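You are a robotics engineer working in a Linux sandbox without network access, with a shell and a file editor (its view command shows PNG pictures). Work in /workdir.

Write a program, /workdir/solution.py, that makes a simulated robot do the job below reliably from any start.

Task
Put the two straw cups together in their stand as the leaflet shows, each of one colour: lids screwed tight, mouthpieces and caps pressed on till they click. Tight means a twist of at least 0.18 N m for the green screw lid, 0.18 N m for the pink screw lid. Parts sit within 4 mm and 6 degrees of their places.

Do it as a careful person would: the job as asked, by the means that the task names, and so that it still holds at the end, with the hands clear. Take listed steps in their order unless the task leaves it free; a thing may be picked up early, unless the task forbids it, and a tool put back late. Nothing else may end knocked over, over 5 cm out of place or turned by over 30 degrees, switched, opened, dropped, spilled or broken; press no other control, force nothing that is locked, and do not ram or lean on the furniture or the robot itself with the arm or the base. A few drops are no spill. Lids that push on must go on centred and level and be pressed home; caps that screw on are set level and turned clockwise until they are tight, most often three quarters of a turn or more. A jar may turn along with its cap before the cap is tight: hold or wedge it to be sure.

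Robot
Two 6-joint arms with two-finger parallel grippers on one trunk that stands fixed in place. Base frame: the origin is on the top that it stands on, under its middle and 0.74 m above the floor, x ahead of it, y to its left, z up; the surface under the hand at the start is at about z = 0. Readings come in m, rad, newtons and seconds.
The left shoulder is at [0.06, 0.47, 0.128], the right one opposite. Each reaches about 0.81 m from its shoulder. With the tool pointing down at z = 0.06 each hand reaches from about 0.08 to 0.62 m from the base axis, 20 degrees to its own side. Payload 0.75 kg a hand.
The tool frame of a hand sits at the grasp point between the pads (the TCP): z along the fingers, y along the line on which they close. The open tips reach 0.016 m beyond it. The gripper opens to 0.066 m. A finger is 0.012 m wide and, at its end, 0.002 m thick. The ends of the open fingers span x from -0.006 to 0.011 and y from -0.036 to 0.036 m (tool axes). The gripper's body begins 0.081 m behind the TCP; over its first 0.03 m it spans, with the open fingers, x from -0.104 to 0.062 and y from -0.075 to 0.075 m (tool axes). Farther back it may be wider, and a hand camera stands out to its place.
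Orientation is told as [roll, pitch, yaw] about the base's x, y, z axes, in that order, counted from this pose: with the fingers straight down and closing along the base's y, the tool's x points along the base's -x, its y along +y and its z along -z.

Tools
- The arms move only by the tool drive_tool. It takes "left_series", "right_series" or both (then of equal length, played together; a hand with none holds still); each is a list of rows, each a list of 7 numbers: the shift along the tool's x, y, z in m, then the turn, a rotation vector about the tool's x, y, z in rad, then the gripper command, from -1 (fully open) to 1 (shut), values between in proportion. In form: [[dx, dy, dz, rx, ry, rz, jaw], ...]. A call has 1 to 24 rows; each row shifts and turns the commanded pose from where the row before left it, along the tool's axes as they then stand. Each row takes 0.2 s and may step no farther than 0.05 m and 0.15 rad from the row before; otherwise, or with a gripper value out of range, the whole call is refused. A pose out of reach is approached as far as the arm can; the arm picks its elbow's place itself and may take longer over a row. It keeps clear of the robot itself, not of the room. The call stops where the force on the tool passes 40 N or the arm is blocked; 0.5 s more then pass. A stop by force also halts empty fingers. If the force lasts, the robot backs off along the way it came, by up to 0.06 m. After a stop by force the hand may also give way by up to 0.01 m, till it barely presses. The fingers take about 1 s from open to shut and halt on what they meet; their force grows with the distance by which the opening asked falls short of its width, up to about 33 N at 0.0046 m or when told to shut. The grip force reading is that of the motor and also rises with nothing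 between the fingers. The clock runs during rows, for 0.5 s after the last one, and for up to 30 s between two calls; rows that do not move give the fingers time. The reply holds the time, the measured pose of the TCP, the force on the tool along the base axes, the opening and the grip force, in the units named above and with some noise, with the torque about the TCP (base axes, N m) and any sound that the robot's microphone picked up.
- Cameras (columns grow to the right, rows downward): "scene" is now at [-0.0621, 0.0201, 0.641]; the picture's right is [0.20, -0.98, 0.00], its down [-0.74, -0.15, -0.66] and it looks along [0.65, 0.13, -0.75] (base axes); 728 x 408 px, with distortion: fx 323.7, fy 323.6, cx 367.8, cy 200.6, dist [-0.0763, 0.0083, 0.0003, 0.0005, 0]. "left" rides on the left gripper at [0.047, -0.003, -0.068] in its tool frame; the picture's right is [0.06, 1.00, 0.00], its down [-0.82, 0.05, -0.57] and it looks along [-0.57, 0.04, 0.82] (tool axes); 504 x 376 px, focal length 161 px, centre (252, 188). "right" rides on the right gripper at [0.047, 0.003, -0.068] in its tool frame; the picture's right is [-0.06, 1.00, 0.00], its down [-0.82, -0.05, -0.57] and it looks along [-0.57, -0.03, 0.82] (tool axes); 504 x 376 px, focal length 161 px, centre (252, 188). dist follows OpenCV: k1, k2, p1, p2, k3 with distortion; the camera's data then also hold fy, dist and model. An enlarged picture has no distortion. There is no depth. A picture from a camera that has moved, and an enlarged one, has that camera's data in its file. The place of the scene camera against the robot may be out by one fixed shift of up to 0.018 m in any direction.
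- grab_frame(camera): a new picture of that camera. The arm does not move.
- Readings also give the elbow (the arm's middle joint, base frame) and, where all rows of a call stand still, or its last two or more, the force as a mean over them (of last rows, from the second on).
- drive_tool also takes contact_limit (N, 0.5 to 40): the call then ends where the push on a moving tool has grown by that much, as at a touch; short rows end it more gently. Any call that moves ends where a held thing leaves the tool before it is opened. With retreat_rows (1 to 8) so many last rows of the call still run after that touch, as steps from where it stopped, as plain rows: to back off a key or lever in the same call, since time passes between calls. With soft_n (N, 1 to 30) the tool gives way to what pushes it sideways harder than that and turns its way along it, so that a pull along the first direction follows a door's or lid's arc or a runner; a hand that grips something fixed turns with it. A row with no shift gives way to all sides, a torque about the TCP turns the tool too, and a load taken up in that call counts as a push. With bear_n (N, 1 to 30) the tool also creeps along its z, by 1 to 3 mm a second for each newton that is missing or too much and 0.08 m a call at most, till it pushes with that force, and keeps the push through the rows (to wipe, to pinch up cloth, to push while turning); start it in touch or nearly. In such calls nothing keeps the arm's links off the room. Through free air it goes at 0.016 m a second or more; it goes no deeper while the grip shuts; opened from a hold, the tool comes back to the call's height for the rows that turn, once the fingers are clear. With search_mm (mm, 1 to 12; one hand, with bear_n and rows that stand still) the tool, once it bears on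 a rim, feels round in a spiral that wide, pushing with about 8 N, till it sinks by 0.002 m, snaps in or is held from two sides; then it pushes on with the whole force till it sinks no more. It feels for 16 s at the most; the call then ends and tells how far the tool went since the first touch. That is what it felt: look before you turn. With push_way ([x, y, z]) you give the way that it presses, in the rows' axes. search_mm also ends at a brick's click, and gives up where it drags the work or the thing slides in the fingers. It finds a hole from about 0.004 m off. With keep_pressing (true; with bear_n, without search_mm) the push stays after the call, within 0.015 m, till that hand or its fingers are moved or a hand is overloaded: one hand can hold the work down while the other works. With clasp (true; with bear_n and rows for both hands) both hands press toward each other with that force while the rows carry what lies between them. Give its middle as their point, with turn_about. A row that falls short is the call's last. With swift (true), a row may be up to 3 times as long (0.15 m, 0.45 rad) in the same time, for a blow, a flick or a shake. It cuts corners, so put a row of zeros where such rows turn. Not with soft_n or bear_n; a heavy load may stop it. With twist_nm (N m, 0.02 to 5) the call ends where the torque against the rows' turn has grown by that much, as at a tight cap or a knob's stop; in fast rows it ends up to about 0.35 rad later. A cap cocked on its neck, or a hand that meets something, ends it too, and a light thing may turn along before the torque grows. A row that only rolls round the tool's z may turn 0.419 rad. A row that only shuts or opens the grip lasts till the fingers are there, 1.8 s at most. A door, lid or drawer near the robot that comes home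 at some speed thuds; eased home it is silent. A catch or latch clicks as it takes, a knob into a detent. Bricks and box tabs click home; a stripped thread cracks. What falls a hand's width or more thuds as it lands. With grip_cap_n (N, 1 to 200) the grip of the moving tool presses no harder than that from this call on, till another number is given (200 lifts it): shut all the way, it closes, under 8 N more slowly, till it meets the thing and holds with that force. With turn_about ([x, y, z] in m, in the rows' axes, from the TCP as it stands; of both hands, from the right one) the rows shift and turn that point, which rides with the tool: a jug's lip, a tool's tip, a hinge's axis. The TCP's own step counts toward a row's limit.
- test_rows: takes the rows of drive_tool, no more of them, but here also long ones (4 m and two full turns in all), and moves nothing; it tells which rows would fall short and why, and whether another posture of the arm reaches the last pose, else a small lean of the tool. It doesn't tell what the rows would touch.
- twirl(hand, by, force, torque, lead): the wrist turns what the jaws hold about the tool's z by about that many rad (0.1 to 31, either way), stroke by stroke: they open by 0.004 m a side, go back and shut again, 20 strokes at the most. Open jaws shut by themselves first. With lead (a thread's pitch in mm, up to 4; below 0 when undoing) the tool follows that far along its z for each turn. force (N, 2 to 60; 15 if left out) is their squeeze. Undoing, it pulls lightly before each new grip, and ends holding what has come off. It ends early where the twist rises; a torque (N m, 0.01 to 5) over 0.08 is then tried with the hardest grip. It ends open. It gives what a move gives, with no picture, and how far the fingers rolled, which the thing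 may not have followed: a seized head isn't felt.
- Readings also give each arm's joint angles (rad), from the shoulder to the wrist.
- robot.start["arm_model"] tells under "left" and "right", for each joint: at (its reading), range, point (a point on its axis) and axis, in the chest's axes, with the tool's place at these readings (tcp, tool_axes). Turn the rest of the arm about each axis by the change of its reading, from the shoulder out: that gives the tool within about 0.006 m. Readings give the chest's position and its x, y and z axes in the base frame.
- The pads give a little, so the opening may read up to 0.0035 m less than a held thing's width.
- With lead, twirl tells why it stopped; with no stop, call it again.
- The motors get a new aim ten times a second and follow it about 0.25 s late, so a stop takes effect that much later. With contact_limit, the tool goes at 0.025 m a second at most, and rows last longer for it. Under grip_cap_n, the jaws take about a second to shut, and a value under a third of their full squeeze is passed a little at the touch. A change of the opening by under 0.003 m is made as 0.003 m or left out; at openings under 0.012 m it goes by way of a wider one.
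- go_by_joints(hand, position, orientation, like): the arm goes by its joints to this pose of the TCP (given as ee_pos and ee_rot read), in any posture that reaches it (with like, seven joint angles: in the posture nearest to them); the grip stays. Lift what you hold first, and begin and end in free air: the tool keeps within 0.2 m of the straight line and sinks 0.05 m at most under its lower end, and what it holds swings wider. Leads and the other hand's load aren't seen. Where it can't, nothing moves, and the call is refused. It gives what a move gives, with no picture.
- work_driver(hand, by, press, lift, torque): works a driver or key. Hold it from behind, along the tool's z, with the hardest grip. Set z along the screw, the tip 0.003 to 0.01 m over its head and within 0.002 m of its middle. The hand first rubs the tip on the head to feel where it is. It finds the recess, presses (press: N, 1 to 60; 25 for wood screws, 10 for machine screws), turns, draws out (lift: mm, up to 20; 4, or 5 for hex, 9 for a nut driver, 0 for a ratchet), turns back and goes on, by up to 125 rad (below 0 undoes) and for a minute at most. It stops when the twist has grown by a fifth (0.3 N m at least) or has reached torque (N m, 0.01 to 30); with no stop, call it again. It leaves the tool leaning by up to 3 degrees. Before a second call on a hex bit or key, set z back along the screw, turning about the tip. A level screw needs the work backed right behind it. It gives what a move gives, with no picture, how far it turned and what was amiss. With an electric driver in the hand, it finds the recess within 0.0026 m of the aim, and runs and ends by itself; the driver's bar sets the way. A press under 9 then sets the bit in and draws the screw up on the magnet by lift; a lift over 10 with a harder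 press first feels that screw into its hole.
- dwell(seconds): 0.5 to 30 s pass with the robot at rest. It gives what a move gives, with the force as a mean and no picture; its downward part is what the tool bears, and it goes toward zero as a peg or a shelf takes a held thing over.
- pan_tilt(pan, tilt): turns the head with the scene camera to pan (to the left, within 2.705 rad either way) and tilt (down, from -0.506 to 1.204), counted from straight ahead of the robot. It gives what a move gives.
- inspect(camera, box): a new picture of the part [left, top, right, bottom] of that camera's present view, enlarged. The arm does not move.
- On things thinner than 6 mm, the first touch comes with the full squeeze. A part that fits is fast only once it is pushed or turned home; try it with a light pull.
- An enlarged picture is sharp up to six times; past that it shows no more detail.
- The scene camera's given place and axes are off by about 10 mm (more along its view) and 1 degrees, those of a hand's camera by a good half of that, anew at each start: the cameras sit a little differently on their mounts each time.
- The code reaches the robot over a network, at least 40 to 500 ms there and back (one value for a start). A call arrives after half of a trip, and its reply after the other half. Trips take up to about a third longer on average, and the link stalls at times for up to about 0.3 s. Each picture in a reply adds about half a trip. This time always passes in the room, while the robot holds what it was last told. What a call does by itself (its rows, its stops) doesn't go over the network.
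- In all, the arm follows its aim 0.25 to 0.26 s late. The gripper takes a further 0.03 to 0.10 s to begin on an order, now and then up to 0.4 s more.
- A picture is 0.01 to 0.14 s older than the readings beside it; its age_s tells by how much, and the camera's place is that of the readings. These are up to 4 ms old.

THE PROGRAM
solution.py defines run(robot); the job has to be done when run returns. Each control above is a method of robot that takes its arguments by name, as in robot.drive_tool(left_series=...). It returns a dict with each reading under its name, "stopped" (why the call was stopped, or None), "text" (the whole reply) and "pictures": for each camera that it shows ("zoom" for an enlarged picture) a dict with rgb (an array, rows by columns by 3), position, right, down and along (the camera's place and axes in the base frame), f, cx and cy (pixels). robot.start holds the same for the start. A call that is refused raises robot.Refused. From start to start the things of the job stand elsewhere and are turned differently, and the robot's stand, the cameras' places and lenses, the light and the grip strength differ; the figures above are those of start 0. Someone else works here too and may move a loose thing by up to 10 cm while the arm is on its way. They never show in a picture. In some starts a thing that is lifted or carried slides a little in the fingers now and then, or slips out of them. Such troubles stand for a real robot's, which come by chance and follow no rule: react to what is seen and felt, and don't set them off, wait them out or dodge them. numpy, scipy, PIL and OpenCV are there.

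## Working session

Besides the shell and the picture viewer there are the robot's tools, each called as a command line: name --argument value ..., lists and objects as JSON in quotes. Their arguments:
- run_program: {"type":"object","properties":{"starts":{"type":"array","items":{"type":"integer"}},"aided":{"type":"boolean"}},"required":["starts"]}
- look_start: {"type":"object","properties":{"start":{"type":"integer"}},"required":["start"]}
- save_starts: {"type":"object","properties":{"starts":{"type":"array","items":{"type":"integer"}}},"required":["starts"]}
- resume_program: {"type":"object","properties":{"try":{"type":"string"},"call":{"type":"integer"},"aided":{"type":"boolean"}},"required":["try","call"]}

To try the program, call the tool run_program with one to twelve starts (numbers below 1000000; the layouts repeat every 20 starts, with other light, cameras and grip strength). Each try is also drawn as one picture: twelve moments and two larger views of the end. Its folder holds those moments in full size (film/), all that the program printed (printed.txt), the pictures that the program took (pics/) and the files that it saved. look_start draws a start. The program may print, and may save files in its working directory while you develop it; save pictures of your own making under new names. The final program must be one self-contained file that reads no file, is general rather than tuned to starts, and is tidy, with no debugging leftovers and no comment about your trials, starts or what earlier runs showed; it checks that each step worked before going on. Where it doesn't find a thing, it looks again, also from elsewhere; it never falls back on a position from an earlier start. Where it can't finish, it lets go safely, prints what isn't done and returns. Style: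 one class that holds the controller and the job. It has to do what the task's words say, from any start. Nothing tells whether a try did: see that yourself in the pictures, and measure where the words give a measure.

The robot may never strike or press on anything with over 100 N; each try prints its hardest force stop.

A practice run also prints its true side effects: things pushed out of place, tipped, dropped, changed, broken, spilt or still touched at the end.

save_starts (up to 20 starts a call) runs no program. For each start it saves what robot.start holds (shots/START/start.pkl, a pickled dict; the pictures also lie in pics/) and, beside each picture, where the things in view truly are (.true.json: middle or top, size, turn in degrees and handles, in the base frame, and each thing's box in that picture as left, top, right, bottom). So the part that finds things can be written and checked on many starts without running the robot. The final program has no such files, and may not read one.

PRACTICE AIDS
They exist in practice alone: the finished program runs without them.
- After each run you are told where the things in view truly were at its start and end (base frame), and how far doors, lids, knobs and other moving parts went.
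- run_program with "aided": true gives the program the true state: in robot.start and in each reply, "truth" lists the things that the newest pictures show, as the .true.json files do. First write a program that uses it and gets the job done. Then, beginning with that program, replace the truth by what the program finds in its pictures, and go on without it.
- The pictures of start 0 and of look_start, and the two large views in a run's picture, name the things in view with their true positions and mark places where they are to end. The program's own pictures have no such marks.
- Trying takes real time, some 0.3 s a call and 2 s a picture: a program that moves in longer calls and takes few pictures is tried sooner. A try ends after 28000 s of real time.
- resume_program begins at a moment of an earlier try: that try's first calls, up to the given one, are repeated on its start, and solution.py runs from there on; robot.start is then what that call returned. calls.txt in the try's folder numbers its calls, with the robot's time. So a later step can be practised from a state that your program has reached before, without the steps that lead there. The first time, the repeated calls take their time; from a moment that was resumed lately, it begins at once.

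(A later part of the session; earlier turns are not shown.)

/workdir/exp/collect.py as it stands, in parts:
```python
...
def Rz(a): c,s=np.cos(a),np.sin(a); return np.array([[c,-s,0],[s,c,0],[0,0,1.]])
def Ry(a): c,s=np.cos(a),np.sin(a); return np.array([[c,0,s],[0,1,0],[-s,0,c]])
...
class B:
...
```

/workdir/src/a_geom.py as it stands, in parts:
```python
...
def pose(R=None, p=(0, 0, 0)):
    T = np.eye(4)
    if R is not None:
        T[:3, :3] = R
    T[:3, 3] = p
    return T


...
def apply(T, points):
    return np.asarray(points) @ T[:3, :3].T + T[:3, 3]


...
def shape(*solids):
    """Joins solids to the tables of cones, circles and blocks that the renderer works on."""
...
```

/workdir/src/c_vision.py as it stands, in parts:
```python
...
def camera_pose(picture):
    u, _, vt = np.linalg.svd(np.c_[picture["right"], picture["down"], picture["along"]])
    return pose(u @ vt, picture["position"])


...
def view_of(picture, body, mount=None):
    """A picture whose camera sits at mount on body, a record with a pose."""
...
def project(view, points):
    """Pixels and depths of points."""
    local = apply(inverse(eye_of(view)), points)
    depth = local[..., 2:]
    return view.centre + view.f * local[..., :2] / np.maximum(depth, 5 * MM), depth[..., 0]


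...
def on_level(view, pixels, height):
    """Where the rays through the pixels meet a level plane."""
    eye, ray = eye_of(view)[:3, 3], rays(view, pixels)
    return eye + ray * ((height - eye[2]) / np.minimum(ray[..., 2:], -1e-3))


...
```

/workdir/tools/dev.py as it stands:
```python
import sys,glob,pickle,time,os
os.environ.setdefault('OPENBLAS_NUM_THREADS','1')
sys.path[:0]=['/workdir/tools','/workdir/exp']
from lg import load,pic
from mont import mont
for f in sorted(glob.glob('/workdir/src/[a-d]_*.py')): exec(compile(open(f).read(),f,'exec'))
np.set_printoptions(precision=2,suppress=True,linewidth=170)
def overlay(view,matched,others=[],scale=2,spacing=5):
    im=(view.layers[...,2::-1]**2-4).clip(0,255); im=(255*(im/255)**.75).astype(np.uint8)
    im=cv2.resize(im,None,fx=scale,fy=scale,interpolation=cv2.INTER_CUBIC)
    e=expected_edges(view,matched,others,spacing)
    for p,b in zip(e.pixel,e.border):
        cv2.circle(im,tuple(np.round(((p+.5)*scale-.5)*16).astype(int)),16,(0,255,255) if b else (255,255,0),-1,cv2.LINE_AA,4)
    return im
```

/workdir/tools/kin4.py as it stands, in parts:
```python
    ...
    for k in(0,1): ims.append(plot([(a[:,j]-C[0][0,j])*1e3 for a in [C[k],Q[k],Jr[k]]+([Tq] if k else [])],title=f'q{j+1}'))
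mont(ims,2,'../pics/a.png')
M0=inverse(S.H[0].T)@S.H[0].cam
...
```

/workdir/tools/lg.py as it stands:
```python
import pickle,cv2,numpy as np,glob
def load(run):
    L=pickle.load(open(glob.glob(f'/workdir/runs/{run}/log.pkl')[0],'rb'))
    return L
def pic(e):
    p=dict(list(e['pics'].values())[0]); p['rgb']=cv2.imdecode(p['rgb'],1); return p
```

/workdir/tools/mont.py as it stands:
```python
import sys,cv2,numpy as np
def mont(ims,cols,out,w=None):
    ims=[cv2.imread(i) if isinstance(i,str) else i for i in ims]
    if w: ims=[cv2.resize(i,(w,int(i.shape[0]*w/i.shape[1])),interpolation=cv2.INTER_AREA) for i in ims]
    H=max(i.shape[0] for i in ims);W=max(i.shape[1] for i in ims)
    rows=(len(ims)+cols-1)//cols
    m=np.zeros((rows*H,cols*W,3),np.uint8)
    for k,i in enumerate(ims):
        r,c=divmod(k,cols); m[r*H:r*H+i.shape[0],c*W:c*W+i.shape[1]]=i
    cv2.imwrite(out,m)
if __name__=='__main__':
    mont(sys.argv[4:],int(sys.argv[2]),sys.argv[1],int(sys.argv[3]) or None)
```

View /workdir/pics/a.png

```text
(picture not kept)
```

```bash
cd /workdir/tools
cat > carve.py <<'E'
from kin import *
CAL=pickle.load(open('cal.pkl','rb')); out=[]
for part in('tool','fore'):
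    ax=[np.arange(-130,91,3),np.arange(-90,91,3),np.arange(-240,25,3)] if part=='tool' else [np.arange(-80,81,4),np.arange(-80,81,4),np.arange(-230,60,4)]
    G=np.stack(np.meshgrid(*ax,indexing='ij'),-1)*MM; P=G.reshape(-1,3); n=np.zeros(len(P)); free=np.zeros(len(P))
    for (i,h),c in CAL.items():
        for p,T,q in c['grip']:
            p=dict(p,rgb=cv2.imdecode(p['rgb'],1)); v=view_of(p,Record(pose=c['cam'])); g=p['rgb'].max(2)
            if part=='fore': T=pose(base.Rz(q[0])@base.Ry(q[1]+q[2])@base.Rz(q[3]),apply(T,[0,0,-.1997]))
            u=project(v,apply(T,P))[0].round().astype(int); k=np.all((u>=0)&(u<v.size),1)
            n[k]+=1; free[k]+=g[u[k,1],u[k,0]]>75
    occ=((free/np.maximum(n,1)<.07)&(n>10)).reshape(G.shape[:3])
    for a in(1,0,2):
        im=occ.any(a); A,B=[ax[k] for k in range(3) if k!=a]; st=A[1]-A[0]
        im=cv2.resize(np.repeat((255-im.T*130).astype(np.uint8)[...,None],3,2),None,fx=2*st,fy=2*st,interpolation=0)
        for t in range(-240,100,20):
            x=int((t-A[0]+st/2)*2);y=int((t-B[0]+st/2)*2); cv2.line(im,(x,0),(x,999),(255,0,0) if t else (0,0,255));cv2.line(im,(0,y),(999,y),(255,0,0) if t else (0,0,255))
            cv2.putText(im,str(t),(0,y),0,.35,(0,0,0))
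        out.append(im)
mont(out[:5],5,'../pics/a.png')
E
python3 carve.py; cd ..; F=(runs/006_start11/film/*); python3 tools/mont.py pics/b.png 3 500 ${F[@]:0:3}; echo ${F[@]:0:3}
```

```text
runs/006_start11/film/00_0s.png runs/006_start11/film/01_11s.png runs/006_start11/film/02_29s.png
```

View /workdir/pics/a.png

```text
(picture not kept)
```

View /workdir/pics/b.png

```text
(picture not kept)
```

```bash
cd /workdir/tools; python3 -c "
from dev import *
def V(i):
    p=pickle.load(open(f'../shots/{i}/start.pkl','rb'))['pictures']['scene']; v=view_of(p,Record(pose=camera_pose(p)))
    K=np.array([[p['f'],0,p['cx']],[0,p['f'],p['cy']],[0,0,1]])
    return lambda px,z: on_level(v,cv2.undistortPoints(np.array(px,float)[:,None],K,p['dist'],P=K)[:,0],z).round(3).tolist()
f=V(0); print(f([(317,69),(494,93)],.265),f([(309,186),(473,214)],0),'wall',f([(190,131),(640,190)],0),'board',f([(207,287),(555,353)],.009))
f=V(1); print('mast',f([(364,306),(337,335),(392,335),(364,365)],0.005),f([(364,322)],.03),f([(350,400),(381,400)],.3),'base',f([(180,305),(176,272),(140,250),(165,345)],.01),'board',f([(168,263),(496,233)],.009))
"; cd ..; python3 -c "
import cv2
im=cv2.imread('shots/1/pics/000_scene.png'); cv2.imwrite('pics/a.png',cv2.resize((255*(im[200:,:450]/255)**.6).astype('uint8'),None,fx=2,fy=2))"
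```

```text
[[0.657, 0.294, 0.265], [0.632, -0.127, 0.265]] [[0.508, 0.301, 0.0], [0.498, -0.141, 0.0]] wall [[0.673, 0.78, 0.0], [0.685, -0.625, 0.0]] board [[0.169, 0.419, 0.009], [0.176, -0.294, 0.009]]
mast [[0.042, -0.014, 0.005], [-0.006, 0.042, 0.005], [-0.016, -0.061, 0.005], [-0.063, -0.004, 0.005]] [[0.009, -0.011, 0.03]] [[-0.097, 0.01, 0.3], [-0.1, -0.018, 0.3]] base [[0.074, 0.355, 0.01], [0.144, 0.376, 0.01], [0.202, 0.472, 0.01], [-0.0, 0.371, 0.01]] board [[0.166, 0.399, 0.009], [0.167, -0.321, 0.009]]
```

View /workdir/pics/a.png

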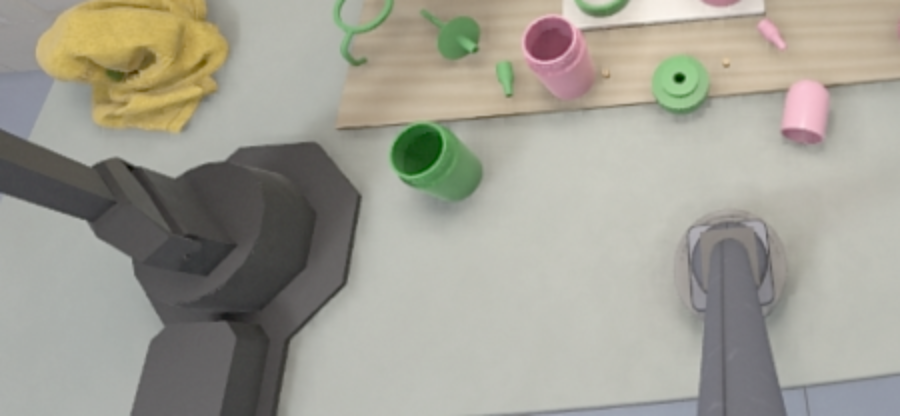

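```bash
cd /workdir; ls; wc -l src/* tools/* exp/*
```

```text
exp
pics
runs
shots
solution.py
src
start0
tools
     147 src/a_geom.py
      36 src/b_parts.py
     308 src/c_vision.py
  500476 tools/cal.pkl
      43 tools/calib.py
      20 tools/carve.py
      14 tools/dev.py
       0 tools/dims.json
      94 tools/dims.py
      30 tools/fing.py
    2665 tools/hands.pkl
      37 tools/kin.py
      37 tools/kin2.py
      23 tools/kin3.py
      16 tools/kin4.py
       6 tools/lg.py
      12 tools/mont.py
       6 tools/plot.py
      60 exp/base.py
     102 exp/collect.py
  504132 total
```

```bash
cd /workdir; cat src/a_geom.py src/b_parts.py
```

```text
"""Assembles the green and the pink straw cup in their stand.

The parts are found by fitting their shapes to the edges in the cameras' pictures. The same
fit tells where each hand truly is and how a part sits in its fingers, so every grasp and every
insertion is aimed by sight, and every step is checked before the next one begins.
"""
from types import SimpleNamespace as Record

import cv2
import numpy as np
from scipy.spatial import ConvexHull

MM = 1e-3
DEG = np.pi / 180
EX, EY, EZ = np.eye(3)


# ---------------------------------------------------------------------------- poses

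def rot(vector):
    return cv2.Rodrigues(np.asarray(vector, float).reshape(3, 1))[0]


def rotvec(R):
    """Rotation vector of a matrix, exact for small angles too."""
    skew = np.array([R[2, 1] - R[1, 2], R[0, 2] - R[2, 0], R[1, 0] - R[0, 1]]) / 2
    sine, cosine = np.linalg.norm(skew), (np.trace(R[:3, :3]) - 1) / 2
    if sine > 1e-4:
        return skew * np.arctan2(sine, cosine) / sine
    return skew if cosine > 0 else cv2.Rodrigues(np.ascontiguousarray(R[:3, :3]))[0].ravel()


def pose(R=None, p=(0, 0, 0)):
    T = np.eye(4)
    if R is not None:
        T[:3, :3] = R
    T[:3, 3] = p
    return T


def inverse(T):
    return pose(T[:3, :3].T, -T[:3, :3].T @ T[:3, 3])


def apply(T, points):
    return np.asarray(points) @ T[:3, :3].T + T[:3, 3]


def nudged(T, shift=(0, 0, 0), turn=(0, 0, 0)):
    """T shifted and turned about its own origin, along the base axes."""
    return pose(rot(turn) @ T[:3, :3], T[:3, 3] + shift)


def difference(A, B):
    """The shift and the turn that nudge B into A."""
    return np.r_[A[:3, 3] - B[:3, 3], rotvec(A[:3, :3] @ B[:3, :3].T)]


def norm(v):
    return np.sqrt(np.sum(np.square(v), axis=-1))


def unit(v):
    return v / np.maximum(norm(v), 1e-12)[..., None]


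def swing(a, b):
    """The smallest rotation that turns direction a into b."""
    axis = np.cross(a, b)
    if norm(axis) < 1e-9:
        axis = np.cross(a, EX if abs(a[0]) < 0.9 else EY) * 1e-10
    return rot(unit(axis) * np.arctan2(norm(axis), np.dot(a, b)))


def tilt_of(T):
    return np.arccos(np.clip(T[2, 2], -1, 1))


def wrapped(angle, period=2 * np.pi):
    return (angle + period / 2) % period - period / 2


# ---------------------------------------------------------------------------- shapes

def lathe(profile, frame=None):
    """A solid of revolution; the profile lists (radius, height) in mm, anticlockwise."""
    return Record(profile=np.array(profile, float) * MM, frame=pose() if frame is None else frame)


def rod(a, b, radius):
    a, b = np.array(a, float), np.array(b, float)
    length = norm(b - a)
    return lathe([(0, 0), (radius, 0), (radius, length), (0, length)],
                 pose(swing(EZ, unit(b - a)), a * MM))


def ball(centre, radius, along=EZ):
    angles = np.linspace(0, np.pi, 5)
    return lathe(np.c_[np.sin(angles).round(9), -np.cos(angles)] * radius,
                 pose(swing(EZ, along), np.array(centre) * MM))


def block(corners):
    """The convex solid around the corners (mm), with its faces and its edges."""
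    corners = np.array(corners, float) * MM
    hull = ConvexHull(corners)
    edges = [np.r_[corners[np.delete(face, k)].ravel(), hull.equations[i, :3], hull.equations[j, :3]]
             for i, face in enumerate(hull.simplices) for k, j in enumerate(hull.neighbors[i])
             if i < j and hull.equations[i, :3] @ hull.equations[j, :3] < 0.99]
    return Record(corners=corners, planes=np.unique(hull.equations.round(8), axis=0),
                  edges=np.array(edges))


def box(xs, ys, zs):
    return block([(x, y, z) for x in xs for y in ys for z in zs])


def shape(*solids):
    """Joins solids to the tables of cones, circles and blocks that the renderer works on."""
    lathes = [s for s in solids if hasattr(s, "profile")]
    blocks = [s for s in solids if hasattr(s, "planes")]
    cones, circles, pieces = [], [], [b.corners for b in blocks]
    turn = np.linspace(0, 2 * np.pi, 20, endpoint=False)
    for solid in lathes:
        place = np.r_[solid.frame[:3, 3], solid.frame[:3, 2]]
        start, end = solid.profile, np.roll(solid.profile, -1, axis=0)
        normals = unit((end - start)[:, ::-1] * (1, -1))
        for a, b, before, normal in zip(start, end, np.roll(normals, 1, axis=0), normals):
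            if a[0] > 0 or b[0] > 0:
                cones.append(np.r_[place, a, b + (0, 1e-5 * (a[1] == b[1])), normal])
            if a[0] > 0:
                circles.append(np.r_[place, solid.frame[:3, 0], a, before, normal])
            if normal[0] > 0:
                pieces.append(apply(solid.frame, np.vstack(
                    [np.c_[r * np.cos(turn), r * np.sin(turn), z + 0 * turn] for r, z in (a, b)])))
    points = np.vstack(pieces)
    centre = (points.min(0) + points.max(0)) / 2
    return Record(lathes=lathes, blocks=blocks, cones=np.reshape(cones, (-1, 12)),
                  circles=np.reshape(circles, (-1, 15)), points=points,
                  splits=np.cumsum([len(p) for p in pieces])[:-1], centre=centre,
                  radius=norm(points - centre).max() * 1.02)


def thing(name, form, T, colour=None, carrier=None):
    return Record(name=name, shape=form, pose=T, colour=colour, carrier=carrier)


def handle_ring():
    solids = [lathe([(26.6, 0), (32.5, 0), (32.5, 6), (26.6, 6)])]
    for side in (1, -1):
        path = np.array([(side * x, 0, z) for x, z in HANDLE_PATH], float)
        for a, b in zip(path, path[1:]):
            solids.append(rod(a, b + unit(b - a) * 1.2, HANDLE_RADIUS))
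        solids.append(ball(path[-1], HANDLE_RADIUS, unit(path[-1] - path[-2])))
    return shape(*solids)


HANDLE_PATH = [(31, 3), (50, 3), (57, -6), (57, -26), (50, -37)]
HANDLE_RADIUS = 3.5
SHAPES = {
    "cup": shape(lathe([(0, 0), (30, 0), (30, 72), (26, 75), (26, 92), (23.5, 92), (23.5, 3), (0, 3)])),
    "handle ring": handle_ring(),
    "valve straw": shape(lathe([(2.5, 0), (4, 0), (4, 78), (22.5, 78), (22.5, 82), (25, 82), (25, 84),
                                (5, 84), (5, 114), (2.5, 114)])),
    "screw lid": shape(lathe([(27, 0), (30, 0), (30, 19), (20, 19), (20, 27), (6.5, 27), (6.5, 16),
                              (27, 16)])),
    "mouthpiece": shape(lathe([(5.3, 0), (8.5, 0), (8.5, 18), (5, 24), (4.3, 38), (2.5, 38), (2.5, 14),
                               (5.3, 14)])),
    "dust cap": shape(lathe([(20.5, 0), (22.5, 0), (22.5, 42), (19, 51), (11, 56), (0, 56), (0, 54),
                             (20.5, 42)])),
}
BOARD = shape(box((-135, 135), (-360, 360), (0, 9)))
PLATE = shape(box((-44, 44), (-115, 115), (9, 19)))
SOCKET = shape(lathe([(31, 0), (36, 0), (36, 20), (32.5, 20), (31, 18)]))
RING_POST = shape(lathe([(0, 9), (32, 9), (32, 56), (24, 56), (24, 60), (0, 60)]))
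STRAW_POST = shape(lathe([(5.5, 9), (15, 9), (15, 87), (5.5, 87)]))
PIN = shape(lathe([(0, 9), (4, 9), (4, 17), (0, 17)]))
FINGER = [(-3, 0, 16), (9, 0, 16), (-3, 2, 16), (9, 2, 16), (-22, 0, -50), (26, 0, -40), (26, 26, -40),
          (-22, 28, -50)]
FINGERS = [shape(block(np.array(FINGER) * (1, side, 1)),
                 box((-18, 24), (0, 30 * side), (-81, -45))) for side in (1, -1)]
```

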